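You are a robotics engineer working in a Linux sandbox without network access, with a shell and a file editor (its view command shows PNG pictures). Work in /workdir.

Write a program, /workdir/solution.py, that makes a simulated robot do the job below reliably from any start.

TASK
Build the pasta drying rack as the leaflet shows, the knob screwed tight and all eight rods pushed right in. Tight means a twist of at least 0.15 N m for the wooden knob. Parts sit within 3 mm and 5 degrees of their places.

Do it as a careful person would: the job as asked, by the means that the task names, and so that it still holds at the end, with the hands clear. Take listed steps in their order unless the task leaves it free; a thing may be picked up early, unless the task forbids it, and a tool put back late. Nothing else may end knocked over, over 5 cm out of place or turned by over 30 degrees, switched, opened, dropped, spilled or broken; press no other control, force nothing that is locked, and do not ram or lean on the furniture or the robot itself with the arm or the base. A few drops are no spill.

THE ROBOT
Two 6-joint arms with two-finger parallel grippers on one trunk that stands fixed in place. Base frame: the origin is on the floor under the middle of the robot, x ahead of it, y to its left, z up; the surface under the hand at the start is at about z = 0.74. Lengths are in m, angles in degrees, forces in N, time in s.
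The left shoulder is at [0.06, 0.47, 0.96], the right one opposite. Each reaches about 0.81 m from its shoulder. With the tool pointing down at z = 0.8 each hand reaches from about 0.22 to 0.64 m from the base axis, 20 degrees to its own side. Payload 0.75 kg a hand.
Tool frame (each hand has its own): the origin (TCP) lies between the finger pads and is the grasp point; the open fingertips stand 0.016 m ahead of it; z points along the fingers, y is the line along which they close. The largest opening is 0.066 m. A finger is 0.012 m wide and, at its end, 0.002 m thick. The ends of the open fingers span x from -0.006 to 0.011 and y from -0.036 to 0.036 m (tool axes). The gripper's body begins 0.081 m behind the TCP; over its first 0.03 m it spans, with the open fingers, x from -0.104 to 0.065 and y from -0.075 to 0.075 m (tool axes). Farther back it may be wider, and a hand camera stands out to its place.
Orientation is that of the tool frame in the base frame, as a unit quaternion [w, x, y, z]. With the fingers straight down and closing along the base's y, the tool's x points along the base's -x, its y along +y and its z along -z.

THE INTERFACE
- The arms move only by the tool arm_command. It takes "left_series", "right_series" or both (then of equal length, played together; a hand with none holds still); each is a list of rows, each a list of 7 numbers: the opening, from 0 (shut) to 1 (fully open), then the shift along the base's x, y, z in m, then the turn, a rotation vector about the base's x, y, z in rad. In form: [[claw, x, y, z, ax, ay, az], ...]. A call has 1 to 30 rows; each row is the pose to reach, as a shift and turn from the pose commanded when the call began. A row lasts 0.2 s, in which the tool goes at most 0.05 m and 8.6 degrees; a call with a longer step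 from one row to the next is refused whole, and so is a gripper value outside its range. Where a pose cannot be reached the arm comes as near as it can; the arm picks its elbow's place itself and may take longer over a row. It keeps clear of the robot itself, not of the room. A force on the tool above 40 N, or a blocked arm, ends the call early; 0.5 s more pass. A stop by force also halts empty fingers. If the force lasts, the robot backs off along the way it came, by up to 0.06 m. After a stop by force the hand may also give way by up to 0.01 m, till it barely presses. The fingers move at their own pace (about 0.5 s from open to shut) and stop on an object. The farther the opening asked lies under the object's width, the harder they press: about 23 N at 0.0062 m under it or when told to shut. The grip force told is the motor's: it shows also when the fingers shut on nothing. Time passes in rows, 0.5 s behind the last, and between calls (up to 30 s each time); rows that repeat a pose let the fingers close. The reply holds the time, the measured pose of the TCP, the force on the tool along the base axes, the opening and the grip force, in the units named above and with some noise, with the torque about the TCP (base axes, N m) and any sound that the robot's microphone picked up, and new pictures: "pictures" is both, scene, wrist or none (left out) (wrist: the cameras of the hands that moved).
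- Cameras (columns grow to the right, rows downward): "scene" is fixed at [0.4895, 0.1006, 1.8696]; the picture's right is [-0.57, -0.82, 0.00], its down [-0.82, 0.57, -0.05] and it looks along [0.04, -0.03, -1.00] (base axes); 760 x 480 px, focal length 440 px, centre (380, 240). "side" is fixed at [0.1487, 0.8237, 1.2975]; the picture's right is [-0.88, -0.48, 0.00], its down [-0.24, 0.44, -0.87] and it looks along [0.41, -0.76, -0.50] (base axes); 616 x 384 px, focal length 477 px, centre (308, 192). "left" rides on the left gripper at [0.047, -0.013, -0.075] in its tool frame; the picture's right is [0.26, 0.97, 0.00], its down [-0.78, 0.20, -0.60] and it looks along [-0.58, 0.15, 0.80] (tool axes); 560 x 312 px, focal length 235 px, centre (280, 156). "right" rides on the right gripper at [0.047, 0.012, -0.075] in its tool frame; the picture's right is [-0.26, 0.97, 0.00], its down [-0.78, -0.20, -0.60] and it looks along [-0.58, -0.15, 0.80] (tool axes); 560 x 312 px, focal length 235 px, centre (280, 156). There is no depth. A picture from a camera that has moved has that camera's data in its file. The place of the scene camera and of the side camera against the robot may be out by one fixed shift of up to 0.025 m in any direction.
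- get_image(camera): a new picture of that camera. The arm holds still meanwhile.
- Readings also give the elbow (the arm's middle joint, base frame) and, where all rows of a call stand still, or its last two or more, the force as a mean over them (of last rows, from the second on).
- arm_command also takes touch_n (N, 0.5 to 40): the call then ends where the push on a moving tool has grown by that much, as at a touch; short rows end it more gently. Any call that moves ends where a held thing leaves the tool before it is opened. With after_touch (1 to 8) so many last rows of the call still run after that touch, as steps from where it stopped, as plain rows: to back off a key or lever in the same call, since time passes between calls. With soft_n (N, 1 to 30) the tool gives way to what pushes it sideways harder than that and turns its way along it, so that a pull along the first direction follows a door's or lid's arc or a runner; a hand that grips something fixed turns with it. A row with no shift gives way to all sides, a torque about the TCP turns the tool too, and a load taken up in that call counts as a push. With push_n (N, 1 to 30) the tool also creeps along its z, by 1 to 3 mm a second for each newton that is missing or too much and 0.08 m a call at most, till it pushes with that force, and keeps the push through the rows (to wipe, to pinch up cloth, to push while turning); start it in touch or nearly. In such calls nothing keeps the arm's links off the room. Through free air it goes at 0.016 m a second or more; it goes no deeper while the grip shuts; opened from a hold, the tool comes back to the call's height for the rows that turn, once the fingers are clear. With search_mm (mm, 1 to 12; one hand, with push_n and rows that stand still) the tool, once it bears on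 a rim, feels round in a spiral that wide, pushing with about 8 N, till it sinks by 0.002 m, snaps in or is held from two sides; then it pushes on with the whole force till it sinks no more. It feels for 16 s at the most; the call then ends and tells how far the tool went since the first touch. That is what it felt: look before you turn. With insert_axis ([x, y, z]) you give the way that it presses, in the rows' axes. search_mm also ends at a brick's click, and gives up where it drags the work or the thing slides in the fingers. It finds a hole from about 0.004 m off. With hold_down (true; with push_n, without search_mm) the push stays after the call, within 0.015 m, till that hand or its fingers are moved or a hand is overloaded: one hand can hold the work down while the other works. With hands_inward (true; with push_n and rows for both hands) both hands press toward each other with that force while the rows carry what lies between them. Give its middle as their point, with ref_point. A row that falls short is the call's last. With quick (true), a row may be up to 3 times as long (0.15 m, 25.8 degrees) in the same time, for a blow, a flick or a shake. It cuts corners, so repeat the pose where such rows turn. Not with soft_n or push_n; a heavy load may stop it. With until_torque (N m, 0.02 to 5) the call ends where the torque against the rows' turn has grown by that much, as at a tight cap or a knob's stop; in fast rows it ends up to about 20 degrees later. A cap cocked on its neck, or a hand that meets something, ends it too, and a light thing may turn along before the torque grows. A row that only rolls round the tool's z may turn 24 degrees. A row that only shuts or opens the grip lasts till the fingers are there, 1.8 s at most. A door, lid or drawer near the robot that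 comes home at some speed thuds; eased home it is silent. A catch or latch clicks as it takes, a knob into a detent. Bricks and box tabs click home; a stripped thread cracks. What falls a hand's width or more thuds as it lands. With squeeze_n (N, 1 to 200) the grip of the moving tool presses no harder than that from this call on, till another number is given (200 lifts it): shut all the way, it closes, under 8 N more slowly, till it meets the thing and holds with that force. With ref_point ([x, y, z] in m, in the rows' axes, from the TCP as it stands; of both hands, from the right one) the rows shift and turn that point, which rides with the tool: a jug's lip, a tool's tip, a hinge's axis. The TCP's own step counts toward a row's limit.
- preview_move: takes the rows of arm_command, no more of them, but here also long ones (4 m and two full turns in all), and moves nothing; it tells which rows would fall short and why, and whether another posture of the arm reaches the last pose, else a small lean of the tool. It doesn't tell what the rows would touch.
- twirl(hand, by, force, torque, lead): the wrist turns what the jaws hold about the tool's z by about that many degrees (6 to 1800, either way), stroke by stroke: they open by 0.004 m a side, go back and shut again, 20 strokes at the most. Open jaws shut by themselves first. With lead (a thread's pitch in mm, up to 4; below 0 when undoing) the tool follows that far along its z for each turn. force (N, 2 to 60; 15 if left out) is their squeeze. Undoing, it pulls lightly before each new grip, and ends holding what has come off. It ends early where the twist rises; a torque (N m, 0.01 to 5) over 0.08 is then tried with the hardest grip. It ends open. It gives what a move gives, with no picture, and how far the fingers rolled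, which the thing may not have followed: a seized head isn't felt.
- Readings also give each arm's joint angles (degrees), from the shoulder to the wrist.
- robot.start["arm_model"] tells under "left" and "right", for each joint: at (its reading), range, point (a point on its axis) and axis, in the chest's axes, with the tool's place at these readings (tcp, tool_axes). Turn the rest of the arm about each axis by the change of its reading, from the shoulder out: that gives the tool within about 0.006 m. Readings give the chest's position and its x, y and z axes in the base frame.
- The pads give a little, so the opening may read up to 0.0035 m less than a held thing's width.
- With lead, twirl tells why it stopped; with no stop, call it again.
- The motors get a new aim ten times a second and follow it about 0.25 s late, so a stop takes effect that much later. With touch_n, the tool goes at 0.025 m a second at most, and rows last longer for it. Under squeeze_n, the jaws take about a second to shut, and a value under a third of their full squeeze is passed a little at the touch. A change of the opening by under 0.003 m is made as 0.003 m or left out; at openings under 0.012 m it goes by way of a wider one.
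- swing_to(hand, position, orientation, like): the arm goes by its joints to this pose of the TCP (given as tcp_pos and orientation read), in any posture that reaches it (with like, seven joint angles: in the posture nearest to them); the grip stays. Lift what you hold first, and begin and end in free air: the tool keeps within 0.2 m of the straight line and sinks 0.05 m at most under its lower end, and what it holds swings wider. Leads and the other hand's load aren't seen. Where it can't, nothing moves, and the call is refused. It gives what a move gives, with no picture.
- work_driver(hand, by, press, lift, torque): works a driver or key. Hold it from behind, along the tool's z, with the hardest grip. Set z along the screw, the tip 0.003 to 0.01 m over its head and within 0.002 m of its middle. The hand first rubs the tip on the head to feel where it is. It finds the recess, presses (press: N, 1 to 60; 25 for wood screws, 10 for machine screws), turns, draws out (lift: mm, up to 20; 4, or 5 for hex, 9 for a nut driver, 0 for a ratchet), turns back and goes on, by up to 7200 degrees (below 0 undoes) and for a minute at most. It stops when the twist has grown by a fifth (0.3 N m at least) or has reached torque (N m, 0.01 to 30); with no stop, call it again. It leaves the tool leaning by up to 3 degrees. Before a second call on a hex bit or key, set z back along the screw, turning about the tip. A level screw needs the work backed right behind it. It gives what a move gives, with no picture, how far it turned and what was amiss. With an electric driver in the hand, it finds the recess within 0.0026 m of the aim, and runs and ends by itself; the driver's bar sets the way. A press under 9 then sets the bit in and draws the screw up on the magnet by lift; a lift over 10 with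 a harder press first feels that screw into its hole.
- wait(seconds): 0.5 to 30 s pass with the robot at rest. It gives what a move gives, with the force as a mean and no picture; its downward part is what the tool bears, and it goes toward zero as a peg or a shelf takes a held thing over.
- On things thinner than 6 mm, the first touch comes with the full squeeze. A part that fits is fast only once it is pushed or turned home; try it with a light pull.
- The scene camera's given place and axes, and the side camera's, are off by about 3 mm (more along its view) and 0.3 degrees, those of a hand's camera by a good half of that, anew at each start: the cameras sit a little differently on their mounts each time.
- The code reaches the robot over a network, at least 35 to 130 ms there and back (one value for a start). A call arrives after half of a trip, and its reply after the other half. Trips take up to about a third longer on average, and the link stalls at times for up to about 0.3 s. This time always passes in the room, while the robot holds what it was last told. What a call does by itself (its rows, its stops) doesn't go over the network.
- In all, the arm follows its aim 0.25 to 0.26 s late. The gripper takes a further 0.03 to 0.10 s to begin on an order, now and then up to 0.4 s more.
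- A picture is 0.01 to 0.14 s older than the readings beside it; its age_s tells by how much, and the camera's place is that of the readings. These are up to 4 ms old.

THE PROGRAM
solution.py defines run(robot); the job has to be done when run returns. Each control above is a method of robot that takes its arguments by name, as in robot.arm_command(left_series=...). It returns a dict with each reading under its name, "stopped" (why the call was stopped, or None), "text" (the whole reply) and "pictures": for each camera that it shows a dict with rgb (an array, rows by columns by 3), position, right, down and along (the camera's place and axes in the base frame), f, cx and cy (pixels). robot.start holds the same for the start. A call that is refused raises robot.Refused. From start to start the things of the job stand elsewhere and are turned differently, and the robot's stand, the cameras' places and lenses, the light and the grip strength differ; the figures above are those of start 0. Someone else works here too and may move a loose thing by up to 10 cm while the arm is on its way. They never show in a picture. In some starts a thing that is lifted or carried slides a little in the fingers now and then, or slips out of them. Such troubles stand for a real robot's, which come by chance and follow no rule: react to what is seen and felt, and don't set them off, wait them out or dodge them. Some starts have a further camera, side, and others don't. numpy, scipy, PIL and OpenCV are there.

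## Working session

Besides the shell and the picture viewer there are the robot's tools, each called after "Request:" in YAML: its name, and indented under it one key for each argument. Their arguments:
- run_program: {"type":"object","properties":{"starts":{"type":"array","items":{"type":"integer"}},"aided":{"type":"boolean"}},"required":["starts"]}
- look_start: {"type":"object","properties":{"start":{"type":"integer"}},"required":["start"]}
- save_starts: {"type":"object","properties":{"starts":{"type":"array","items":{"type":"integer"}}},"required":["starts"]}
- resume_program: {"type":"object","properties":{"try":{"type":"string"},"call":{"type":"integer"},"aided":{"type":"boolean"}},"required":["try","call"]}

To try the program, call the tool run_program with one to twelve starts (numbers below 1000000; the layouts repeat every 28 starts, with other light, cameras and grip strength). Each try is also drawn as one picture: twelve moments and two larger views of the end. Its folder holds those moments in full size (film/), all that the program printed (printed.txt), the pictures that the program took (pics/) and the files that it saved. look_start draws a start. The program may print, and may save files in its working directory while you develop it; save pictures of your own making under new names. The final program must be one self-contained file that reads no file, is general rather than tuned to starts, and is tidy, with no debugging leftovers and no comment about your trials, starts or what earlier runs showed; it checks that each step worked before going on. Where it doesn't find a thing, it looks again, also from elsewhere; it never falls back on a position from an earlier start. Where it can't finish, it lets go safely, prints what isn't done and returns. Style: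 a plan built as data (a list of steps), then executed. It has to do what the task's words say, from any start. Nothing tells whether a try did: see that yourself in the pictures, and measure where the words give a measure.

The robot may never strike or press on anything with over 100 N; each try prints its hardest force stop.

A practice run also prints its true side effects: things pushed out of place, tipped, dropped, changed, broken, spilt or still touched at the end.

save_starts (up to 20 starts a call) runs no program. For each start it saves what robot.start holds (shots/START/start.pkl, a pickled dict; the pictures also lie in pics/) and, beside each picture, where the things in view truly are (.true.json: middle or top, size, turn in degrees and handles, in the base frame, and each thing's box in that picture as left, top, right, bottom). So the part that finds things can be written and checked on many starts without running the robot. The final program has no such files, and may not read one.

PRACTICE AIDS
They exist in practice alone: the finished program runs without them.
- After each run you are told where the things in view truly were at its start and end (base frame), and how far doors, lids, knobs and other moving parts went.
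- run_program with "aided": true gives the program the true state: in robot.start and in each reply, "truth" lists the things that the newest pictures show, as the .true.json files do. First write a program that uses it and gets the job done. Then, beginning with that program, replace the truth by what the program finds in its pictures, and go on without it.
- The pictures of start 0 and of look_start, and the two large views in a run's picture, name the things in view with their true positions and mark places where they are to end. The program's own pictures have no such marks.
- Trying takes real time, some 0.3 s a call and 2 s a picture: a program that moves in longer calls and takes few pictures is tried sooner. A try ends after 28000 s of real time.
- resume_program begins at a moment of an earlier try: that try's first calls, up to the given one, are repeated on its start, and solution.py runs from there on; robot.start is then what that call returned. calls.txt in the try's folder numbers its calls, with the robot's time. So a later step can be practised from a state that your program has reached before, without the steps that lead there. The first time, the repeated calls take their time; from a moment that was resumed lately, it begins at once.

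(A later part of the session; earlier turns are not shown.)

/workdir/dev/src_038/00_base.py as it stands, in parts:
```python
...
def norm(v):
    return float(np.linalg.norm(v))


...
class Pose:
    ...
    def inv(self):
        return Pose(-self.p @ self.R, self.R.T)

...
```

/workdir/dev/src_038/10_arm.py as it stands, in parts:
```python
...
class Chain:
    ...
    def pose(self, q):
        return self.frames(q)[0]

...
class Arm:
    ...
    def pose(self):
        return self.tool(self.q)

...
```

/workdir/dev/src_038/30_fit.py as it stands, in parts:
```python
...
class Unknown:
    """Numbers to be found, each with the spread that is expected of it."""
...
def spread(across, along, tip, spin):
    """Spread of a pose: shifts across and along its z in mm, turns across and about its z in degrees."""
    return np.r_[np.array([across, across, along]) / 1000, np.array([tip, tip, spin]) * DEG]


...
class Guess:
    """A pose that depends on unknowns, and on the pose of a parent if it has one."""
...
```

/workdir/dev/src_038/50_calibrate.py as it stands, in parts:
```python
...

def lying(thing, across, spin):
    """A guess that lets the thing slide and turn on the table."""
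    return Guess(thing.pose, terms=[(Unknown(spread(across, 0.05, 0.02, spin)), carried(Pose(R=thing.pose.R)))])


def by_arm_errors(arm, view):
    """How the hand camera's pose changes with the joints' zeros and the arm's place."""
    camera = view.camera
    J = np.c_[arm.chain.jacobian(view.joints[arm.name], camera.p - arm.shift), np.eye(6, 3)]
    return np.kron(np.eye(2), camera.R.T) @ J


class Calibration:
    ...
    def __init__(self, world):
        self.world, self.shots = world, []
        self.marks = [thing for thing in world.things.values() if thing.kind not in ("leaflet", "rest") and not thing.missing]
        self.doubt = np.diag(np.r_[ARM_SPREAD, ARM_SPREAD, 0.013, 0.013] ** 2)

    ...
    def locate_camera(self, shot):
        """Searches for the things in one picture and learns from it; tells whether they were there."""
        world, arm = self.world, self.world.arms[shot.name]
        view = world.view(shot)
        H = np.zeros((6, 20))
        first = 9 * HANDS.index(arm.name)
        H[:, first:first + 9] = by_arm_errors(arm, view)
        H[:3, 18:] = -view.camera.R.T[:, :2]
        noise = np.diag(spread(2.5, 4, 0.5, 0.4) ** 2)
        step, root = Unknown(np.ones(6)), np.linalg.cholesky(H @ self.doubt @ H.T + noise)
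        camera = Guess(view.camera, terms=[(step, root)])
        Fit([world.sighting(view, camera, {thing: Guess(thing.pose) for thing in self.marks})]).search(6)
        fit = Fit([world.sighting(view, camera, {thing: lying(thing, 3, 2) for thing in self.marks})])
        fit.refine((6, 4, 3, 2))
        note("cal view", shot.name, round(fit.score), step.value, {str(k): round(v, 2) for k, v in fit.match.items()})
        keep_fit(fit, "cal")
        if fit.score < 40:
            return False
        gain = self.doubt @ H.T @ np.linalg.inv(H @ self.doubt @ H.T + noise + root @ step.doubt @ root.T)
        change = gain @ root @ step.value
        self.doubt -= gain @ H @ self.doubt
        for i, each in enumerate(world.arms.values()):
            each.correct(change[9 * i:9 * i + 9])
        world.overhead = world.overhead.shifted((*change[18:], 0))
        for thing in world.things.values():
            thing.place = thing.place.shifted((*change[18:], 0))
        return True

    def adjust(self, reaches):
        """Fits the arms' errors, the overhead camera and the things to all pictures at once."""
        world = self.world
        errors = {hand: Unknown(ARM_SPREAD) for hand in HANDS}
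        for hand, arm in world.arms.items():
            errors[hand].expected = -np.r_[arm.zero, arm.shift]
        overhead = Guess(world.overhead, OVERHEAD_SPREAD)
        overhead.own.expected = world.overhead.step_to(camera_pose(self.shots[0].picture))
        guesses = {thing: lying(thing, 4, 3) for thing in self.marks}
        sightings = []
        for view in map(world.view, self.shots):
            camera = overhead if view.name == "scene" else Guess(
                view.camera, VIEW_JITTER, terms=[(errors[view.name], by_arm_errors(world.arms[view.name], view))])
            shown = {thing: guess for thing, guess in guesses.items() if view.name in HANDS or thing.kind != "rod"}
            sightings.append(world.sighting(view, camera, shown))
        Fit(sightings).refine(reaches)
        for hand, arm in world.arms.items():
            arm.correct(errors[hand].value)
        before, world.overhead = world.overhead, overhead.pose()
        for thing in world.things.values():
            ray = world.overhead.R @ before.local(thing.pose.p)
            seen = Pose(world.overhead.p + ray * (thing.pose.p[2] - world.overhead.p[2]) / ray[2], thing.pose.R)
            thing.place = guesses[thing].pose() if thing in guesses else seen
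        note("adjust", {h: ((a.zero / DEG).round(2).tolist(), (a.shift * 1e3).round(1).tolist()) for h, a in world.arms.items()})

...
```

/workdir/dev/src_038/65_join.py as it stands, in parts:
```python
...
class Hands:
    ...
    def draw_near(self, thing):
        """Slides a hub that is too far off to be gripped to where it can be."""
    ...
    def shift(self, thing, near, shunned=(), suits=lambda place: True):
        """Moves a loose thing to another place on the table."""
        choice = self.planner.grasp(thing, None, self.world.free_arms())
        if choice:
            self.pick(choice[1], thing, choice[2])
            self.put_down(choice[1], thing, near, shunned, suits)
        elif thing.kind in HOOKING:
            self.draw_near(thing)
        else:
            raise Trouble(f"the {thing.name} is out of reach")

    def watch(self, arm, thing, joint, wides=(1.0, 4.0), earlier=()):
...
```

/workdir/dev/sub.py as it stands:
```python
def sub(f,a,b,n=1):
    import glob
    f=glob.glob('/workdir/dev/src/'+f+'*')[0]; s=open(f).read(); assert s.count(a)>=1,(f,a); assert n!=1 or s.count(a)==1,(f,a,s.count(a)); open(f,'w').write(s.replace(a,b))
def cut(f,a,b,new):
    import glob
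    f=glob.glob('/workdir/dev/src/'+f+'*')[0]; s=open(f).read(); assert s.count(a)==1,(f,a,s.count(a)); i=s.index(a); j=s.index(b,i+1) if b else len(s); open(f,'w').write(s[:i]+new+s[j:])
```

```bash
cd /workdir; cat dev/src/30_fit*; cat dev/recal.py; cat dev/sub.py
```

```text
# ---------------------------------------------------------------- fitting shapes to pictures

TINTING = np.array([[1 / 3, 1, 0], [1 / 3, -1, 1], [1 / 3, 0, -1]], np.float32)


class Unknown:
    """Numbers to be found, each with the spread that is expected of it."""

    def __init__(self, spread):
        self.spread = np.maximum(np.array(spread, float), 1e-7)
        self.value = np.zeros(len(self.spread))
        self.expected = np.zeros(len(self.spread))
        self.doubt = np.diag(self.spread ** 2)


def spread(across, along, tip, spin):
    """Spread of a pose: shifts across and along its z in mm, turns across and about its z in degrees."""
    return np.r_[np.array([across, across, along]) / 1000, np.array([tip, tip, spin]) * DEG]


def carried(offset):
    """Turns a small step of a pose into the step of what is fixed to it at this offset."""
    return np.block([[offset.R.T, -offset.R.T @ skew(offset.p)], [np.zeros((3, 3)), offset.R.T]])


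class Guess:
    """A pose that depends on unknowns, and on the pose of a parent if it has one."""

    def __init__(self, base, own=None, parent=None, terms=()):
        self.base, self.parent = base, parent
        self.own = None if own is None else Unknown(own)
        self.terms = list(terms) + ([] if own is None else [(self.own, np.eye(6))])

    def relative(self):
        return self.base.nudged(sum((M @ unknown.value for unknown, M in self.terms), np.zeros(6)))

    def pose(self):
        return self.relative() if self.parent is None else self.parent.pose() @ self.relative()

    def dependence(self):
        if self.parent is None:
            return self.terms
        return self.terms + [(unknown, carried(self.relative()) @ M) for unknown, M in self.parent.dependence()]


def hidden(eye, points, solids):
    """Which points lie behind or in one of the boxes."""
    blocked = np.zeros(len(points), bool)
    for at, half in solids:
        start, way = at.local(eye), (points - eye) @ at.R
        way = np.where(np.abs(way) < 1e-9, 1e-9, way)
        near, far = (0.0003 - half - start) / way, (half - 0.0003 - start) / way
        enter, leave = np.minimum(near, far).max(1), np.maximum(near, far).min(1)
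        blocked |= (enter < leave) & (enter < 1) & (enter > 0)
    return blocked


class View:
    """One picture and the pose of its camera."""

    def __init__(self, picture, camera):
        self.image = cv2.GaussianBlur(picture["rgb"].astype(np.float32), (0, 0), 0.7)
        self.f = picture["f"]
        self.centre = np.array([picture["cx"], picture["cy"]]) - 0.5
        self.camera = camera
        self.clear = np.zeros(self.image.shape[:2], np.uint8)
        self.clear[3:-3, 3:-3] = 1
        self.solids, self.hands, self.maps = [], {}, {}
        dx, dy = (cv2.Sobel(self.image, cv2.CV_32F, *order, scale=0.125) for order in ((1, 0), (0, 1)))
        self.tensor = [cv2.GaussianBlur((a * b).sum(2), (0, 0), 0.8) for a, b in ((dx, dx), (dx, dy), (dy, dy))]
        self.grain = max(2.0, 1.3 * float(np.sqrt(np.median(self.tensor[0] + self.tensor[2]))))

    def project(self, points, camera=None):
        seen = (camera or self.camera).local(points)
        return seen[..., :2] / np.maximum(seen[..., 2:], 1e-3) * self.f + self.centre

    def shows(self, pixels):
        rows, columns = self.clear.shape
        return self.clear[np.clip(pixels[..., 1] + 0.5, 0, rows - 1).astype(int),
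                          np.clip(pixels[..., 0] + 0.5, 0, columns - 1).astype(int)] > 0

    def mask_fingers(self, tool, opening):
        covered = np.zeros_like(self.clear)
        for hull, side in itertools.product(FINGER_HULLS, (1, -1)):
            pixels = self.project(tool((hull + opening / 2 * EY) * (1, side, 1)))
            cv2.fillConvexPoly(covered, cv2.convexHull(np.round(pixels).astype(np.int32)), 1)
        self.clear &= 1 - cv2.dilate(covered, np.ones((5, 5), np.uint8))

    def edge_map(self, reach):
        """For eight directions, how near each pixel is to an edge across that direction."""
        if reach not in self.maps:
            xx, xy, yy = self.tensor
            layers = []
            for angle in np.arange(8) * np.pi / 8:
                lead = np.maximum(np.cos(2 * angle) * (xx - yy) + np.sin(2 * angle) * 2 * xy - 0.6 * (xx + yy), 0) * 2.5
                layer = (lead / (lead + (2 * self.grain) ** 2) * self.clear).astype(np.float32)
                if reach > 1:
                    layer = cv2.dilate(cv2.blur(layer, (3, 3)), np.ones((reach | 1, reach | 1), np.uint8))
                    layer = cv2.GaussianBlur(layer, (0, 0), reach / 2.5)
                layer = np.where(self.clear > 0, layer, 0.6 * layer + 0.15)
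                layers.append(layer.astype(np.float16))
            self.maps[reach] = np.array(layers)
        return self.maps[reach]

    def find_edges(self, pixels, normals, reach):
        """How far along each normal the likeliest edge lies, and how clear it is."""
        steps = np.arange(-reach - 1, reach + 1.01, 0.5)
        along = normals[:, ::-1] * (1, -1)
        profile = 0
        for offset in (-1.5, 0, 1.5):
            grid = ((pixels + offset * along)[:, None] + normals[:, None] * steps[:, None]).astype(np.float32)
            profile = profile + cv2.remap(self.image, grid[..., 0], grid[..., 1], cv2.INTER_LINEAR,
                                          borderMode=cv2.BORDER_REPLICATE) / 3
        slope = np.linalg.norm(profile[:, 2:] - profile[:, :-2], axis=2)
        before, here, after = slope[:, :-2], slope[:, 1:-1], slope[:, 2:]
        clarity = here ** 2 / (here ** 2 + (1.5 * self.grain) ** 2) * ((here >= before) & (here > after))
        k = (clarity * here ** 0.25 * np.exp(-0.5 * (steps[2:-2] / (0.6 * reach)) ** 2)).argmax(1)
        pick = np.arange(len(k)), k
        bend = np.minimum(before[pick] - 2 * here[pick] + after[pick], -1e-6)
        distance = steps[2:-2][k] + np.clip(0.25 * (before[pick] - after[pick]) / bend, -0.5, 0.5)
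        return distance, clarity[pick] * self.shows(pixels + normals * distance[:, None])


def rod_evidence(view, pose, steps):
    """For each of the steps along a rod's axis, how much the view's edges and colours speak for the rod's being there."""
    axis = pose(np.outer(steps, UP))
    side = unit(np.cross(pose.R[:, 2], view.camera.p - axis))[:, None]
    angles = np.array([-90, 90, -40, -20, 0, 20, 40])[:, None] * DEG
    points = axis[:, None] + ROD_RADIUS * (np.cos(angles) * np.cross(side, pose.R[:, 2]) + np.sin(angles) * side)
    pixels = view.project(points).astype(np.float32)
    shown = view.shows(pixels) & (view.camera.local(points)[..., 2] > 0.015)
    shown &= ~hidden(view.camera.p, points.reshape(-1, 3), view.solids).reshape(shown.shape)
    along = np.gradient(pixels[:, 4], axis=0)
    distance, clarity = view.find_edges(pixels[:, :2].reshape(-1, 2), np.repeat(unit(along)[:, ::-1] * (1, -1), 2, 0), 2)
    support = np.full(shown.shape, 0.4)
    support[:, :2] = (clarity * np.exp(-0.5 * distance ** 2)).reshape(-1, 2)
    colours = np.log(cv2.remap(view.image, pixels[..., 0], pixels[..., 1], cv2.INTER_LINEAR) + 8) @ TINTING
    for end, line in itertools.product((1, -1), range(2, 7)):
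        sure, half = np.nonzero(shown[:, line] & (np.abs(steps) < 0.06))[0][::end][-20:], steps * end >= 0
        if len(sure) > 5:
            apart = (colours[half, line] - np.median(colours[sure, line], 0)) / (0.25, 0.05, 0.06)
            support[half, line] = np.exp(-0.5 * (apart ** 2).sum(1))
    return ((support - 0.4) * shown) @ np.repeat([1 / 2, 1 / 5], (2, 5)) * np.minimum(np.linalg.norm(along, axis=1), 1.5)


class Fit:
    """Finds the unknowns for which the shapes' edges lie on the pictures' edges.

    Each sighting is (view, guess of its camera, [(name, shape, guess of its pose), ...]).
    """

    def __init__(self, sightings):
        self.sightings = sightings
        self.slots, size = {}, 0
        for _, camera, bodies in sightings:
            for guess in [camera] + [body[2] for body in bodies]:
                for unknown, _ in guess.dependence():
                    if unknown not in self.slots:
                        self.slots[unknown] = slice(size, size + len(unknown.spread))
                        size += len(unknown.spread)
        self.spread = np.concatenate([unknown.spread for unknown in self.slots])
        self.random = np.random.default_rng(0)
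        self.match, self.seen, self.score = {}, {}, 0.0

    def get(self):
        return np.concatenate([unknown.value - unknown.expected for unknown in self.slots]) / self.spread

    def put(self, x):
        for unknown, slot in self.slots.items():
            unknown.value = unknown.expected + x[slot] * unknown.spread

    def samples(self, view, camera, bodies, gap):
        """Visible edge points: pixels, normals, their change with the unknowns, body names, points per edge."""
        eye = camera.pose()
        poses = [guess.pose() for _, _, guess in bodies]
        solids = view.solids + [(pose @ at, half) for pose, body in zip(poses, bodies) for at, half in body[1].solids]
        found = []
        for (name, shape, guess), pose in zip(bodies, poses):
            local, ways, counts = shape.outline(pose.local(eye.p), gap / view.f)
            points = pose(local)
            keep = (eye.local(points)[:, 2] > 0.015) & view.shows(view.project(points, eye))
            keep[keep] = ~hidden(eye.p, points[keep], solids)
            local, ways, counts, seen = local[keep], ways[keep], counts[keep], eye.local(points[keep])
            lens = np.zeros((len(seen), 2, 3))
            lens[:, 0, 0] = lens[:, 1, 1] = 1
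            lens[:, :, 2] = -seen[:, :2] / seen[:, 2:]
            lens *= view.f / seen[:, 2, None, None]
            moved = lens @ (eye.R.T @ pose.R)
            by_body = np.concatenate([moved, np.cross(local[:, None], moved)], 2)
            by_camera = -np.concatenate([lens, np.cross(seen[:, None], lens)], 2)
            J = np.zeros((len(seen), 2, len(self.spread)))
            for change, source in ((by_body, guess), (by_camera, camera)):
                for unknown, M in source.dependence():
                    J[..., self.slots[unknown]] += change @ (M * unknown.spread)
            normals = unit(np.einsum("nij,nj->ni", moved, ways))[:, ::-1] * (1, -1)
            found.append((view.project(points[keep], eye), normals, J, np.full(len(seen), name), counts))
        return [np.concatenate(column) for column in zip(*found)]

    def refine(self, reaches=(4, 3, 2, 2)):
        x = self.get()
        for reach in reaches:
            rows = []
            for view, camera, bodies in self.sightings:
                pixels, normals, J, names, counts = self.samples(view, camera, bodies, 3)
                if len(pixels):
                    rows.append((*view.find_edges(pixels, normals, reach), np.einsum("ni,nij->nj", normals, J), names, counts))
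            if not rows:
                self.match, self.seen, self.score = {}, {}, -np.inf
                return self
            distance, clarity, J, names, counts = (np.concatenate(column) for column in zip(*rows))
            step, width = np.zeros(len(x)), reach / 3.5
            for _ in range(6):
                weight = clarity ** 2 / (1 + ((distance - J @ step) / width) ** 2) ** 2 / (0.4 * width ** 2 + 0.02 * counts)
                H = J.T @ (J * weight[:, None]) + np.eye(len(x))
                step = np.linalg.solve(H, J.T @ (weight * distance) - x)
            x = x + step
            self.put(x)
        agree = clarity * np.exp(-0.5 * ((distance - J @ step) / 0.7) ** 2)
        self.match = {name: float(agree[names == name].mean()) for name in set(names)}
        self.seen = {name: float(agree[names == name].sum()) for name in set(names)}
        self.score = float((agree - 0.25).sum() - x @ x / 2)
        doubt = np.linalg.inv(H) * np.outer(self.spread, self.spread)
        for unknown, slot in self.slots.items():
            unknown.doubt = doubt[slot, slot]
        return self

    def candidates(self, count):
        """A few different values of the unknowns that suit the pictures, by a narrowing random search."""
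        x0 = self.get()
        parts = [(view, *self.samples(view, camera, bodies, 5)[:3]) for view, camera, bodies in self.sightings]
        parts = [part for part in parts if len(part[1])]
        if not parts:
            return []
        J = np.concatenate([np.einsum("ni,nij->nj", part[2], part[3]) for part in parts])
        gains, axes = np.linalg.eigh(J.T @ J / len(J))
        gains = np.sqrt(np.maximum(gains, 1e-9))
        swarm = self.random.normal(size=(2500, len(x0))) * self.random.uniform(0.3, 1.3, (2500, 1))
        for reach in [r for r in (16, 8, 4) if r < gains[-1]] + [4, 2, 2, 1]:
            score = -(swarm ** 2).sum(1) / 2
            for view, pixels, normals, slope in parts:
                layers = view.edge_map(reach)
                moved = pixels + 0.5 + ((swarm - x0) @ slope.reshape(-1, len(x0)).T).reshape(len(swarm), -1, 2)
                layer = np.round(np.arctan2(normals[:, 1], normals[:, 0]) / (np.pi / 8)).astype(int) % 8
                score += layers[layer, np.clip(moved[..., 1], 0, layers.shape[1] - 1).astype(int),
                                np.clip(moved[..., 0], 0, layers.shape[2] - 1).astype(int)].sum(1, dtype=np.float32)
            swarm, best = swarm[np.argsort(-score)[:400]], []
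            while len(swarm) and len(best) < 24:
                best.append(swarm[0])
                swarm = swarm[np.linalg.norm((swarm - swarm[0]) @ axes * gains, axis=1) > 0.6 * reach + 0.6]
            best = np.array(best)
            jitter = self.random.normal(size=(1200, len(x0))) * np.minimum(0.5, 0.4 * reach / gains) @ axes.T
            swarm = np.vstack([best, best[(len(best) * self.random.random(1200) ** 2).astype(int)] + jitter])
        return list(best[:count])

    def search(self, count=4):
        results = []
        for x in [self.get()] + self.candidates(count):
            self.put(x)
            results.append((self.refine((4, 2.5, 2)).score, self.get()))
        self.put(max(results, key=lambda result: result[0])[1])
        return self.refine((2, 2))
# recal.py run part nparts : redoes survey + calibration on the recorded pictures and compares with the truth
exec(open('/workdir/dev/load.py').read())
def note(*a): pass
def keep_fit(*a): pass
np.set_printoptions(precision=1,suppress=True,linewidth=200)
for r in sorted(glob.glob(f'/workdir/runs/{sys.argv[1]}*'))[int(sys.argv[2])::int(sys.argv[3])]:
    S=pickle.load(open(r+'/states.pkl','rb')); L=pickle.load(open(r+'/log.pkl','rb')); c0=min(S)
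    old=restore(Lk(L[0][2]),{**S[c0],'call':c0}); [dec(p) for p in L[0][2]['pictures'].values()]
    W=World(Lk(L[0][2])); todo=[i for i in range(c0+1) if L[i][0]=='get_image']; TT={}
    for i in range(c0+1):
        for t in L[i][2].get('truth',[]): TT[t['name'],tuple(np.round(t['centre'],2))]=t
    def shoot(self,name):
        if not todo or L[todo[0]][1]['camera']!=name: return None
        i=todo.pop(0)
        for n,k,x in L[:i+1]: self.link.reading.update(x)
        return Shot(self,name,dec(L[i][2]['pictures'][name]))
    World.shoot=shoot; World.park=lambda *a:None; Arm.rest=lambda *a:None; World.sight=lambda self,arm,*a:self.shoot(arm.name)
    try: Lookout(W).survey()
    except Exception as e: print('  (',e,')')
    T=truth_things([t for t in TT.values() if t['name']!='leaflet']); out=[]
    for V in (old,W):
        E=[]
        for n,t in V.things.items():
            if t.kind in ('foot','pale hub','dark hub','spacer','knob','post') and n in T: E.append(t.pose.p-T[n].p)
            if t.kind=='rod':
                e=min((t.pose.p-P.p for m,P in T.items() if m.startswith('rod')),key=norm); E.append(e)
        E=np.array(E)*1e3; m=np.median(E,0); out.append(f'shift {m[:2]} rms {np.sqrt(((E-m*(1,1,0))**2).mean(0))}')
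    print(r[-3:],' -> '.join(out),'dzero',np.concatenate([(W.arms[h].zero-old.arms[h].zero)/DEG for h in HANDS]),flush=True)
def sub(f,a,b,n=1):
    import glob
    f=glob.glob('/workdir/dev/src/'+f+'*')[0]; s=open(f).read(); assert s.count(a)>=1,(f,a); assert n!=1 or s.count(a)==1,(f,a,s.count(a)); open(f,'w').write(s.replace(a,b))
def cut(f,a,b,new):
    import glob
    f=glob.glob('/workdir/dev/src/'+f+'*')[0]; s=open(f).read(); assert s.count(a)==1,(f,a,s.count(a)); i=s.index(a); j=s.index(b,i+1) if b else len(s); open(f,'w').write(s[:i]+new+s[j:])
```

```bash
cd /workdir; cat dev/src/20_shapes*; cat dev/src/45_search*
```

```text
# ---------------------------------------------------------------- what the parts look like

BEVEL = 0.0002


def placed(pose, boxes):
    return [(pose @ at, half) for at, half in boxes]


class Shape:
    """The edges of a thing and boxes round its bulk, in its own axes."""

    def __init__(self):
        self.edges, self.sharp = np.zeros((0, 4, 3)), np.zeros(0, bool)
        self.solids, self.bulk = [], []

    def line(self, a, b, face, other_face, sharp=True):
        """An edge between two faces; one that is not sharp shows only where it is the outline."""
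        self.edges = np.append(self.edges, [[a, b, face, other_face]], 0)
        self.sharp = np.append(self.sharp, sharp)
        return self

    def fill(self, at, half, core=1.0):
        """A box round some of the bulk; its core hides what lies behind it."""
        self.bulk.append((at, np.array(half)))
        self.solids.append((at, np.array(half) * core))
        return self

    def box(self, hx, hy, low, high, at=Pose()):
        self.fill(at @ Pose((0, 0, (low + high) / 2)), (hx, hy, (high - low) / 2))
        hx, hy = hx - BEVEL, hy - BEVEL
        corners = [(hx, hy), (-hx, hy), (-hx, -hy), (hx, -hy)]
        sides = np.array([EY, -EX, -EY, EX]) @ at.R.T
        up = at.R[:, 2]
        for i, (a, b) in enumerate(zip(corners, corners[1:] + corners[:1])):
            self.line(at((*a, high)), at((*b, high)), sides[i], up)
            self.line(at((*a, low)), at((*a, high)), sides[i], sides[i - 1])
            self.line(at((*a, low)), at((*b, low)), sides[i], -up)
        return self

    def rim(self, at, radius, corners):
        """The mouth of a hole, seen from the side that the z of 'at' points to."""
        angles = (np.arange(corners + 1) + 0.5) * 2 * np.pi / corners
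        points = at(np.c_[np.cos(angles), np.sin(angles), 0 * angles] * radius / np.cos(np.pi / corners))
            self.line(a, b, at.R[:, 2], at.R[:, 2])
        return self

    def lathe(self, profile, facets=24):
        """A turned piece, from its radii and heights going up."""
        points = np.array([(0, 0, profile[0][1])] + [(r, 0, z) for r, z in profile] + [(0, 0, profile[-1][1])])
        normals = unit(np.cross(EY, np.diff(points, axis=0)))
        for angle, i in itertools.product(np.arange(facets) * 2 * np.pi / facets, range(1, len(profile) + 1)):
            here, before, between, after = (rz(angle + step * np.pi / facets) for step in (0, -1, 1, 2))
            self.line(here @ points[i], after @ points[i], between @ normals[i - 1], between @ normals[i],
                      sharp=normals[i - 1] @ normals[i] < 0.7)
            if i < len(profile):
                self.line(here @ points[i], here @ points[i + 1], before @ normals[i], between @ normals[i], sharp=False)
        for ((r, low), (s, high)), angle in itertools.product(zip(profile, profile[1:]), np.arange(3) * np.pi / 3):
            half = np.array([0.87 * min(r, s), 0.5 * min(r, s), (high - low) / 2 + 0.0003])
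            self.solids.append((Pose((0, 0, (low + high) / 2), rz(angle)), half))
        radius, low, high = points[:, 0].max(), profile[0][1], profile[-1][1]
        self.bulk.append((Pose((0, 0, (low + high) / 2)), np.array([radius, radius, (high - low) / 2])))
        return self

    def add(self, shape, at):
        self.edges = np.append(self.edges, np.concatenate([at(shape.edges[:, :2]), shape.edges[:, 2:] @ at.R.T], 1), 0)
        self.sharp = np.append(self.sharp, shape.sharp)
        self.solids += placed(at, shape.solids)
        self.bulk += placed(at, shape.bulk)
        return self

    def outline(self, eye, gap):
        """Points on the edges that face the eye, 'gap' radians apart, their directions, and the points per edge."""
        sight = unit(eye - self.edges[:, 0])
        one, other = (sight * self.edges[:, 2]).sum(1), (sight * self.edges[:, 3]).sum(1)
        a, b = self.edges[np.where(self.sharp, np.maximum(one, other) > 0.04, one * other < 0), :2].transpose(1, 0, 2)
        sight = eye - (a + b) / 2
        counts = np.minimum(np.linalg.norm(np.cross(b - a, sight), axis=1) / (sight ** 2).sum(1) / gap, 60)
        ends = np.cumsum(counts)
        marks = np.arange(0.5, counts.sum())
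        edge = np.searchsorted(ends, marks)
        share = (ends[edge] - marks) / counts[edge]
        return b[edge] + (a - b)[edge] * share[:, None], unit(b - a)[edge], np.maximum(counts[edge], 4)


FOOT_HALF, FOOT_HEIGHT, SOCKET_HALF = 0.075, 0.024, 0.0094
POST_HALF, TENON_HALF, TENON_LENGTH, NECK_HALF = 0.012, 0.009, 0.019, 0.007
POST_SHOULDER, NECK_TOP, STUD_TOP, STUD_RADIUS = 0.165, 0.236, 0.251, 0.0024
HOLDER_HALF, HOLDER_HEIGHT = 0.04, 0.03
HUB_HALF, HUB_HEIGHT, BORE_HALF, ROD_HOLE = 0.03, 0.026, 0.0078, 0.0063
SPACER_HALF, SPACER_HEIGHT = 0.014, 0.022
KNOB_PROFILE = [(0.012, 0), (0.011, 0.006), (0.016, 0.012), (0.016, 0.023), (0.012, 0.029)]
ROD_RADIUS, ROD_LENGTH, ROD_DEPTH, ROD_REST_HEIGHT, ROD_PITCH = 0.006, 0.17, 0.017, 0.02, 0.04
ROD_END = [(ROD_RADIUS, ROD_LENGTH / 2 - 0.003), (ROD_RADIUS - 0.0015, ROD_LENGTH / 2)]


def bored(half, height, bore_turn=0.0):
    shape = Shape().box(half, half, 0, height)
    shape.rim(Pose((0, 0, height), rz(bore_turn)), BORE_HALF, 4)
    return shape.rim(Pose((0, 0, 0), rz(bore_turn) @ rx(np.pi)), BORE_HALF, 4)


def rod_hole(i):
    """The mouth of a hub's i-th hole, with z pointing out of it."""
    return Pose(R=rz(i * np.pi / 2)) @ Pose((HUB_HALF, 0, HUB_HEIGHT / 2), ry(np.pi / 2))


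def hub_shape(bore_turn):
    shape = bored(HUB_HALF, HUB_HEIGHT, bore_turn)
    for i in range(4):
        shape.rim(rod_hole(i), ROD_HOLE, 16)
    return shape


def finger_shape(opening):
    """The finger edges that the hand's own camera sees against the room."""
    shape = Shape()
    lines = np.array([[(5.8, 1.9, 23.2), (12.7, 14.7, -9.2)], [(3.7, 1.65, 20.85), (-1.7, 1.55, 20.55)],
                      [(-3.4, 1.4, 22.2), (-16.1, 4.7, -14.9)]]) / 1000
    for side, (a, b) in itertools.product((1, -1), lines + opening / 2 * EY):
        shape.line(a * (1, side, 1), b * (1, side, 1), -UP, -UP)
    return shape


FINGER_HULLS = [
    np.array([(7, 0.5, 23), (-5.5, 0.5, 23), (7, 3, 23), (-5.5, 3, 23), (20, 27, -40), (20, 5, -40),
              (-24, 6, -40), (-24, 27, -40), (-34, 6, -70), (-34, 27, -70)]) / 1000,
    np.array([(x, y, z) for x, z in ((20, -36), (24.5, -44), (24.5, -51), (21, -58), (15, -70), (0, -70))
              for y in (6, 28)]) / 1000]

SHAPES = {
    "foot": Shape().box(FOOT_HALF, FOOT_HALF, 0, FOOT_HEIGHT).rim(Pose((0, 0, FOOT_HEIGHT)), SOCKET_HALF, 4),
    "holder": Shape().box(HOLDER_HALF, HOLDER_HALF, 0, HOLDER_HEIGHT),
    "post": Shape().box(TENON_HALF, TENON_HALF, -TENON_LENGTH, 0).box(POST_HALF, POST_HALF, 0, POST_SHOULDER)
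                   .box(NECK_HALF, NECK_HALF, POST_SHOULDER, NECK_TOP)
                   .lathe([(STUD_RADIUS, NECK_TOP + 0.002), (STUD_RADIUS, STUD_TOP)], 12),
    "pale hub": hub_shape(0),
    "dark hub": hub_shape(np.pi / 4),
    "spacer": bored(SPACER_HALF, SPACER_HEIGHT),
    "knob": Shape().lathe(KNOB_PROFILE),
    "rod": Shape().lathe([(r, -z) for r, z in ROD_END[::-1]] + ROD_END),
    "leaflet": Shape().box(0.002, 0.21, 0, 0.32, Pose(R=ry(35 * DEG)))
                      .fill(Pose(R=ry(35 * DEG)) @ Pose((0.025, 0, 0.16)), (0.035, 0.218, 0.17), 0.05),
    "rest": Shape().fill(Pose((0, 0, 0.002)), (0.065, 0.08, 0.002))
                   .fill(Pose((0.06, 0, 0.009)), (0.006, 0.08, 0.009), 0.5)
                   .fill(Pose((-0.06, 0, 0.009)), (0.006, 0.08, 0.009), 0.5),
}
IN_HOLDER = Pose((0, 0, HOLDER_HEIGHT))
ON_REST = [Pose((0, (i - 1.5) * ROD_PITCH, ROD_REST_HEIGHT), ry(np.pi / 2)) for i in range(4)]
SHAPES["post in holder"] = Shape().add(SHAPES["holder"], Pose()).add(SHAPES["post"], IN_HOLDER)
SHAPES["rods on rest"] = functools.reduce(lambda shape, at: shape.add(SHAPES["rod"], at), ON_REST, Shape())


# ---------------------------------------------------------------- searching the table

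WORK_AREA = np.array([(0.22, -0.72), (0.95, 0.72)])
ANY = 9.0


def tint(brightness, redness, yellowness):
    """Ranges of a colour's brightness, red over green and green over blue, as logarithms against the table's."""
    return np.array([brightness, redness, yellowness]).T


PALE = tint((0.2, ANY), (-0.17, -0.03), (-0.2, 0.03))
REDDISH = tint((-1.0, 0.0), (0.17, 0.45), (-0.2, 0.25))
BORE = tint((-ANY, -0.8), (-ANY, ANY), (-ANY, ANY)), Shape().box(0.003, 0.003, HUB_HEIGHT - 0.004, HUB_HEIGHT - 0.003)
COLOURS = {
    "leaflet": [(tint((-0.2, ANY), (-0.27, -0.13), (-0.4, -0.2)), None)],
    "foot": [(tint((0.2, ANY), (-0.3, -0.2), (-0.45, -0.3)), None)],
    "spacer": [(tint((-0.8, 0.5), (-0.9, -0.36), (-0.45, -0.15)), None)],
    "pale hub": [(PALE, None), BORE], "dark hub": [(REDDISH, None), BORE], "knob": [(tint((-1.4, 0.45), (0.28, 0.6), (-0.2, 0.55)), None)],
    "rods on rest": [(PALE, None)], "rod": [(PALE, None)], "post": [(PALE, None)],
    "post in holder": [
        (tint((-0.45, -0.15), (0.035, 0.11), (-0.07, 0.08)), Shape().box(HOLDER_HALF, HOLDER_HALF, 0.029, 0.03)),
        (tint((-0.3, ANY), (-0.2, -0.02), (-0.2, 0.15)), Shape().box(0.008, 0.008, 0.06, 0.25)),
        (tint((-1.0, ANY), (-0.35, -0.13), (-0.5, -0.24)), Shape().box(0.001, 0.001, 0.273, 0.279))],
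}


def tints(view):
    tint = np.log(view.image + 4) @ TINTING
    points = np.array([(x, y, TABLE) for x in np.arange(0.28, 0.75, 0.01) for y in np.arange(-0.5, 0.5, 0.01)])
    pixels = view.project(points)
    x, y = pixels[view.shows(pixels) & ~hidden(view.camera.p, points, view.solids)].round().astype(int).T
    return tint - np.median(tint[y, x], 0) if len(x) > 50 else np.zeros_like(tint)


def uncovered(view):
    """Where nothing that is known is in the way."""
    clear = view.clear.copy()
    for at, half in view.solids:
        corners = at(half * list(itertools.product((1, -1), repeat=3)))
        if view.camera.local(corners)[:, 2].min() > 0.02:
            cv2.fillConvexPoly(clear, cv2.convexHull(view.project(corners).round().astype(np.int32)), 0)
    return clear > 0


class Search:
    """Looks all over the table in one view for a kind of thing in one way of lying, by its colours and its edges."""

    def __init__(self, view, kind, resting=Pose()):
        self.view, self.kind, self.resting = view, kind, resting
        self.random = random = np.random.default_rng(0)
        self.clear, seen = uncovered(view), tints(view)
        shape = Shape().add(SHAPES[kind], resting)
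        self.size = max(half.max() for _, half in shape.bulk)
        self.patches = []
        for (low, high), part in COLOURS[kind][:None if resting.lean < 0.3 else 1]:
            apart = (seen - np.clip(seen, low, high)) / (0.1, 0.025, 0.04)
            likeness = np.where(self.clear, np.exp(-0.5 * (apart ** 2).sum(2)), 0.25)
            self.patches.append((cv2.dilate(likeness, None) if self.patches else likeness, self.within(part or shape)))
        points = self.patches[0][1]
        around = points + unit(random.normal(size=points.shape) * (1, 1, 0)) * 0.018
        self.around = around[np.linalg.norm(around[:, None, :2] - points[:, :2], axis=2).min(1) > 0.009][:70]
        lengths = np.linalg.norm(shape.edges[:, 1] - shape.edges[:, 0], axis=1)
        chosen = random.choice(len(lengths), 200 if shape.sharp.mean() > 0.6 else 600, p=lengths / lengths.sum())
        a, b, *self.faces = shape.edges[chosen].transpose(1, 0, 2)
        self.points, self.ways, self.sharp = a + (b - a) * random.random((len(a), 1)), unit(b - a), shape.sharp[chosen]

    def within(self, shape):
        areas = np.array([np.sort(half)[1:].prod() for _, half in shape.solids])
        boxes = [shape.solids[i] for i in self.random.choice(len(areas), 1500, p=areas / areas.sum())]
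        return np.array([at(half * self.random.uniform(-1, 1, 3)) for at, half in boxes])

    def pixels(self, points, places):
        """Where the points show when the thing is at each of the places (x, y, z, yaw)."""
        cos, sin, (x, y, z) = np.cos(places[:, 3:]), np.sin(places[:, 3:]), points.T
        return self.view.project(places[:, None, :3] + np.stack([cos * x - sin * y, sin * x + cos * y, z + 0 * cos], 2))

    def cells(self, pixels):
        columns, rows = np.clip(pixels + 0.5, 0, np.array(self.clear.shape[::-1]) - 1).astype(int).transpose(2, 0, 1)
        return rows, columns

    def shown(self, point):
        """The share of the thing that nothing hides when it is at the point."""
        return self.clear[self.cells(self.pixels(self.patches[0][1], np.r_[point, 0][None]))].mean()

    def contrast(self, places):
        """How much better the colours suit in the thing than round it."""
        shares = [likeness[self.cells(self.pixels(points[:20 if i else 80], places))].mean(1)
                  for i, (likeness, points) in enumerate(self.patches)]
        shares[0] -= self.patches[0][0][self.cells(self.pixels(self.around, places))].mean(1) / len(shares)
        return np.prod(np.maximum(shares, 0) + 0.05, 0) ** (1 / len(shares))

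    def edginess(self, places, reach):
        """The share of the thing's edges that have an edge of the picture near them."""
        (x, y, z), cos, sin = (self.view.camera.p - places[:, :3]).T, np.cos(places[:, 3]), np.sin(places[:, 3])
        eyes = np.c_[cos * x + sin * y, cos * y - sin * x, z]
        one, other = (eyes @ face.T - (self.points * face).sum(1) for face in self.faces)
        shown = np.where(self.sharp, np.maximum(one, other) > 0, one * other < 0)
        pixels = self.pixels(self.points, places)
        along, cells = self.pixels(self.points + 0.001 * self.ways, places) - pixels, self.cells(pixels)
        layers = np.round(np.arctan2(-along[..., 0], along[..., 1]) / (np.pi / 8)).astype(int) % 8
        return (np.where(self.clear[cells], self.view.edge_map(reach)[(layers, *cells)], 0.3) * shown).sum(1) / (shown.sum(1) + 1)

    def best(self, area=WORK_AREA, heights=lambda places: TABLE):
        """How well the likeliest pose suits the view, from 0 to 2, and that pose; by a narrowing random search."""
        yaw = 50 * DEG if self.kind == "leaflet" else np.pi
        count = int(np.clip(60000 * np.prod(area[1] - area[0]), 3000, 60000))
        places = self.random.uniform((*area[0], 0, -yaw), (*area[1], 0, yaw), (count, 4))
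        places[:, 2] = heights(places[:, :2])
        scores = np.concatenate([self.contrast(part) for part in np.array_split(places, 20)])
        places = places[np.argsort(-scores)[:count // 30]]
        for reach, step in ((4, 0.01), (4, 0.006), (2, 0.004), (2, 0.002), (1, 0.001), (1, 0)):
            places[:, :2] = np.clip(places[:, :2], *area)
            places[:, 2] = heights(places[:, :2])
            scores = self.contrast(places) + self.edginess(places, reach)
            order, best = np.argsort(-scores), []
            while len(order) and len(best) < 12:
                best.append(order[0])
                order = order[np.linalg.norm(places[order, :2] - places[order[0], :2], axis=1) > 0.012]
            leaders = places[best]
            jitter = self.random.normal(size=(120, len(best), 4)) * np.geomspace(0.05, 5, 120)[:, None, None]
            places = (leaders + jitter * step * np.array([1, 1, 0, 0.7 / self.size])).reshape(-1, 4)
        if self.sharp.mean() < 0.6 or self.kind == "leaflet":
            return scores.max(), Pose(leaders[0, :3], rz(leaders[0, 3])) @ self.resting
        return max((self.polished(place + (0, 0, 0, spin * DEG)) for place in leaders[scores[best] > 0.7 * scores.max()][:5]
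                    for spin in (0, 30, -30)), key=lambda found: found[0])

    def polished(self, place):
        start = Pose(place[:3], rz(place[3])) @ self.resting
        guess = Guess(start, terms=[(Unknown(spread(3, 0.1, 0.1, min(10, 0.6 / self.size))), carried(Pose(R=start.R)))])
        match = Fit([(self.view, Guess(self.view.camera), [(self.kind, SHAPES[self.kind], guess)])]).search(2).match
        pose = guess.pose() @ self.resting.inv()
        return self.contrast(np.r_[pose.p, pose.yaw][None])[0] + match.get(self.kind, 0), guess.pose()
```

```bash
cd /workdir/dev; cat > /tmp/e1.py <<'E'
from sub import *
cut('50','def lying(thing, across, spin):','def by_arm_errors','''def lying(things, across, spin):
    """Guesses that let the things slide and turn on the table, the rods together with their rests."""
    guesses = {thing: Guess(thing.pose, terms=[(Unknown(spread(across, 0.05, 0.02, spin)), np.eye(6))])
               for thing in things if thing.kind != "rod"}
    for rod in (thing for thing in things if thing.kind == "rod"):
        rest = min((thing for thing in things if thing.kind == "rest"), key=lambda rest: norm(rest.pose.p - rod.pose.p))
        guesses[rod] = Guess(rest.pose.inv() @ rod.pose, None, guesses[rest])
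    return guesses


''')
sub('50','thing.kind not in ("leaflet", "rest") and not thing.missing]','thing.kind != "leaflet" and not thing.missing]')
sub('50','{thing: lying(thing, 3, 2) for thing in self.marks}','lying(self.marks, 3, 2)')
sub('50','guesses = {thing: lying(thing, 4, 3) for thing in self.marks}','guesses = lying(self.marks, 4, 3)')
sub('65','''            self.draw_near(thing)
        else:
            raise''','''            self.draw_near(thing)
        else:
            thing.missing = True
            raise''')
E
PYTHONPATH=. python3 /tmp/e1.py; cd ..; sed -i 's/out.append(f.shift {m\[:2\]} rms {np.sqrt(((E-m\*(1,1,0))\*\*2).mean(0))}.)/out.append(f"shift {m[:2]} rms {np.sqrt(((E-m*(1,1,0))**2).mean(0))} max {np.abs(E-m*(1,1,0)).max():.1f}")/' dev/recal.py; grep -n 'out.append' dev/recal.py; export OMP_NUM_THREADS=1; (timeout 550 python3 dev/recal.py 038 0 2 > /tmp/r0.txt 2>&1 &); timeout 550 python3 dev/recal.py 038 1 2 > /tmp/r1.txt 2>&1; sleep 5; cat /tmp/r0.txt /tmp/r1.txt | cut -c1-220
```

```text
27:        E=np.array(E)*1e3; m=np.median(E,0); out.append(f"shift {m[:2]} rms {np.sqrt(((E-m*(1,1,0))**2).mean(0))} max {np.abs(E-m*(1,1,0)).max():.1f}")
260 shift [ 1.9 -3.6] rms [22.2  9.8  0. ] max 82.9 -> shift [ 1.4 -3.2] rms [22.3  9.   0. ] max 83.2 dzero [-0.  -0.1  0.1  0.  -0.  -0.   0.   0.  -0.   0.  -0.   0. ]
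262 shift [ 3.7 -5. ] rms [2.5 2.6 0. ] max 8.4 -> shift [ 3.8 -4.2] rms [2.4 1.1 0. ] max 3.3 dzero [-0. -0.  0.  0. -0. -0.  0. -0.  0.  0.  0.  0.]
264 shift [-1.7  0.4] rms [0.7 0.5 0. ] max 1.4 -> shift [-1.7  1.1] rms [0.9 0.4 0. ] max 1.6 dzero [-0.  -0.1  0.1 -0.  -0.   0.   0.  -0.   0.  -0.   0.   0. ]
266 shift [ 2.1 -2.5] rms [1.4 1.5 0. ] max 5.4 -> shift [ 2.3 -0.8] rms [0.9 0.4 0. ] max 2.0 dzero [-0.1 -0.   0.1 -0.  -0.   0.   0.1  0.  -0.   0.   0.   0. ]
268 shift [ 4.1 -0.4] rms [1.  0.8 0. ] max 2.1 -> shift [ 4.3 -0.3] rms [1.  0.7 0. ] max 2.1 dzero [ 0.  -0.1  0.1 -0.  -0.   0.  -0.  -0.   0.   0.   0.  -0. ]
270 shift [-2.1  3.2] rms [1.8 1.3 0. ] max 6.3 -> shift [-2.2  4.4] rms [4.9 0.6 0. ] max 9.6 dzero [-0.  -0.1  0.1 -0.  -0.   0.   0.1  0.1 -0.   0.  -0.   0. ]
261 shift [-2.8  2.1] rms [1.  1.6 0. ] max 4.1 -> shift [-3.   1.3] rms [0.4 0.5 0. ] max 1.1 dzero [ 0.1 -0.1  0.1 -0.  -0.   0.  -0.  -0.1  0.1 -0.  -0.   0. ]
263 shift [ 1.2 -1. ] rms [0.5 0.3 0. ] max 0.9 -> shift [ 1.5 -0.8] rms [0.5 0.3 0. ] max 0.9 dzero [-0. -0.  0.  0. -0.  0.  0.  0.  0.  0. -0. -0.]
265 shift [-0.7 -0.8] rms [0.3 0.3 0. ] max 0.7 -> shift [-0.5 -0.4] rms [0.3 0.3 0.1] max 0.6 dzero [-0. -0. -0. -0.  0. -0.  0. -0. -0.  0.  0. -0.]
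267 shift [ 1.6 -2. ] rms [0.4 0.6 0. ] max 2.1 -> shift [ 1.4 -2.4] rms [0.6 0.3 0. ] max 1.4 dzero [ 0.1 -0.   0.   0.   0.  -0.  -0.   0.  -0.  -0.  -0.  -0. ]
269 shift [3.  4.4] rms [0.9 1.  0. ] max 3.0 -> shift [3.  4.9] rms [1.  0.5 0. ] max 2.0 dzero [-0.  -0.1  0.1 -0.  -0.   0.   0.   0.  -0.1 -0.   0.  -0. ]
271 shift [ 2.2 -1. ] rms [0.8 1.8 0. ] max 6.5 -> shift [2.1 0.4] rms [1.  0.6 0. ] max 1.4 dzero [-0.1 -0.1  0.1  0.  -0.   0.   0.1  0.   0.   0.  -0.   0. ]
```

```bash
cd /workdir; cat dev/final.py; cat dev/head.txt; cat dev/mk.py; cat dev/full.py; cat dev/src/90_run*; python3 dev/final.py /tmp/final.py | cut -c1-200 | tail -5; cd dev/src; awk 'length>120 && !/^ *(note|keep_fit|servo_log|checkpoint)\(/ && !/# dev$/ {print FILENAME":"FNR":"length}' *.py | tr '\n' ' '
```

```text
# final.py -> solution.py : the program without the development lines
import glob,re,ast,sys
lines=''.join(open(f).read() for f in sorted(glob.glob('/workdir/dev/src/*.py'))).split('\n')
s='\n'.join(l for l in lines if not re.match(r'\s*(note|keep_fit|servo_log|checkpoint)\(',l) and not l.endswith('# dev'))
s=open('/workdir/dev/head.txt').read()+s
T=ast.parse(s); open(sys.argv[1] if len(sys.argv)>1 else '/workdir/solution.py','w').write(s)
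import builtins,collections
loads=collections.Counter(n.id for n in ast.walk(T) if isinstance(n,ast.Name) and isinstance(n.ctx,ast.Load))
attrs=collections.Counter(n.attr for n in ast.walk(T) if isinstance(n,ast.Attribute) and isinstance(n.ctx,ast.Load))
top=set()
for n in T.body:
    if isinstance(n,(ast.FunctionDef,ast.ClassDef)): top.add(n.name)
    elif isinstance(n,ast.Assign): top|={m.id for t in n.targets for m in ast.walk(t) if isinstance(m,ast.Name) and isinstance(m.ctx,ast.Store)}
    elif isinstance(n,(ast.Import,ast.ImportFrom)): top|={a.asname or a.name for a in n.names}
print('unused top',[n for n in top if not loads[n]])
for c in T.body:
    for f in (c.body if isinstance(c,ast.ClassDef) else [c]):
        if isinstance(f,ast.FunctionDef):
            st={n.id for n in ast.walk(f) if isinstance(n,ast.Name) and isinstance(n.ctx,ast.Store)}|{a.arg for a in ast.walk(f) if isinstance(a,ast.arg)}|{n.name for n in ast.walk(f) if isinstance(n,(ast.FunctionDef,ast.ExceptHandler)) and n is not f and n.name}
            ld={n.id for n in ast.walk(f) if isinstance(n,ast.Name) and isinstance(n.ctx,ast.Load)}
            if st-ld-{'_','self'}: print('unused',f.name,st-ld-{'_','self'})
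            if ld-st-top-set(dir(builtins)): print('UNDEFINED',f.name,ld-st-top-set(dir(builtins)))
            if c is not f and not attrs[f.name] and not f.name.startswith('__'): print('unused method',f.name)
print('unused attrs',{n.attr for n in ast.walk(T) if isinstance(n,ast.Attribute) and isinstance(n.ctx,ast.Store) and not attrs[n.attr]})
L=s.split('\n'); print(len(L),'lines; over 120:',sum(len(l)>120 for l in L),'over 130:',sum(len(l)>130 for l in L))
"""Builds the pasta drying rack: foot, post, pale hub, spacer, dark hub, knob and eight rods.

The parts are found by fitting their shapes to the pictures, which also tell the errors of the arms and cameras.
One hand joins each part while the other hand's camera watches, and each joint is checked before the next step.
The steps are listed in PLAN, at the end of the file.
"""
# mk.py exp [run call] -> solution.py
import sys,glob,pickle
s=''.join(open(f).read() for f in sorted(glob.glob('/workdir/dev/src/*.py')) if '90_' not in f)+open('/workdir/dev/devlog.py').read()
if len(sys.argv)>2:
    S=pickle.load(open(sorted(glob.glob(f'/workdir/runs/{sys.argv[2]}*'))[0]+'/states.pkl','rb')); c=int(sys.argv[3])
    s+='RESUME = '+repr({**S[c],'call':c})+'\n'
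s+=open(f'/workdir/dev/{sys.argv[1]}.py').read(); compile(s,'solution.py','exec'); open('/workdir/solution.py','w').write(s)
def experiment(W):
    done = [title for title, *_ in PLAN].index(RESUME['tag']) + 1 if RESUME and RESUME['tag'] in [t for t, *_ in PLAN] else FROM
    build(Rack(W), PLAN[done:UPTO])
FROM, UPTO = 0, None
ATTEMPTS = 6


def run(robot):
    build(Rack(World(Link(robot))), PLAN)
unused review {'places'}
unused put_down {'place'}
unused shift {'place'}
unused attrs set()
2547 lines; over 120: 46 over 130: 7
10_arm.py:130:126 10_arm.py:163:124 20_shapes.py:60:121 30_fit.py:127:122 30_fit.py:136:121 30_fit.py:145:121 30_fit.py:208:127 30_fit.py:215:124 35_space.py:37:122 35_space.py:48:131 40_world.py:9:125 40_world.py:76:125 40_world.py:104:121 40_world.py:151:123 40_world.py:164:123 40_world.py:176:122 40_world.py:225:121 40_world.py:256:128 45_search.py:21:139 45_search.py:104:130 45_search.py:127:124 50_calibrate.py:42:125 55_lookout.py:57:121 55_lookout.py:147:127 55_lookout.py:148:132 60_hands.py:11:122 60_hands.py:12:129 60_hands.py:47:122 60_hands.py:51:129 60_hands.py:52:130 60_hands.py:158:125 60_hands.py:203:121 60_hands.py:273:123 65_join.py:98:123 65_join.py:122:125 65_join.py:202:137 65_join.py:206:121 65_join.py:264:125 65_join.py:267:140 65_join.py:369:127 70_rack.py:7:130 70_rack.py:43:129 70_rack.py:47:143 70_rack.py:48:130 70_rack.py:59:144 70_rack.py:123:121 
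```

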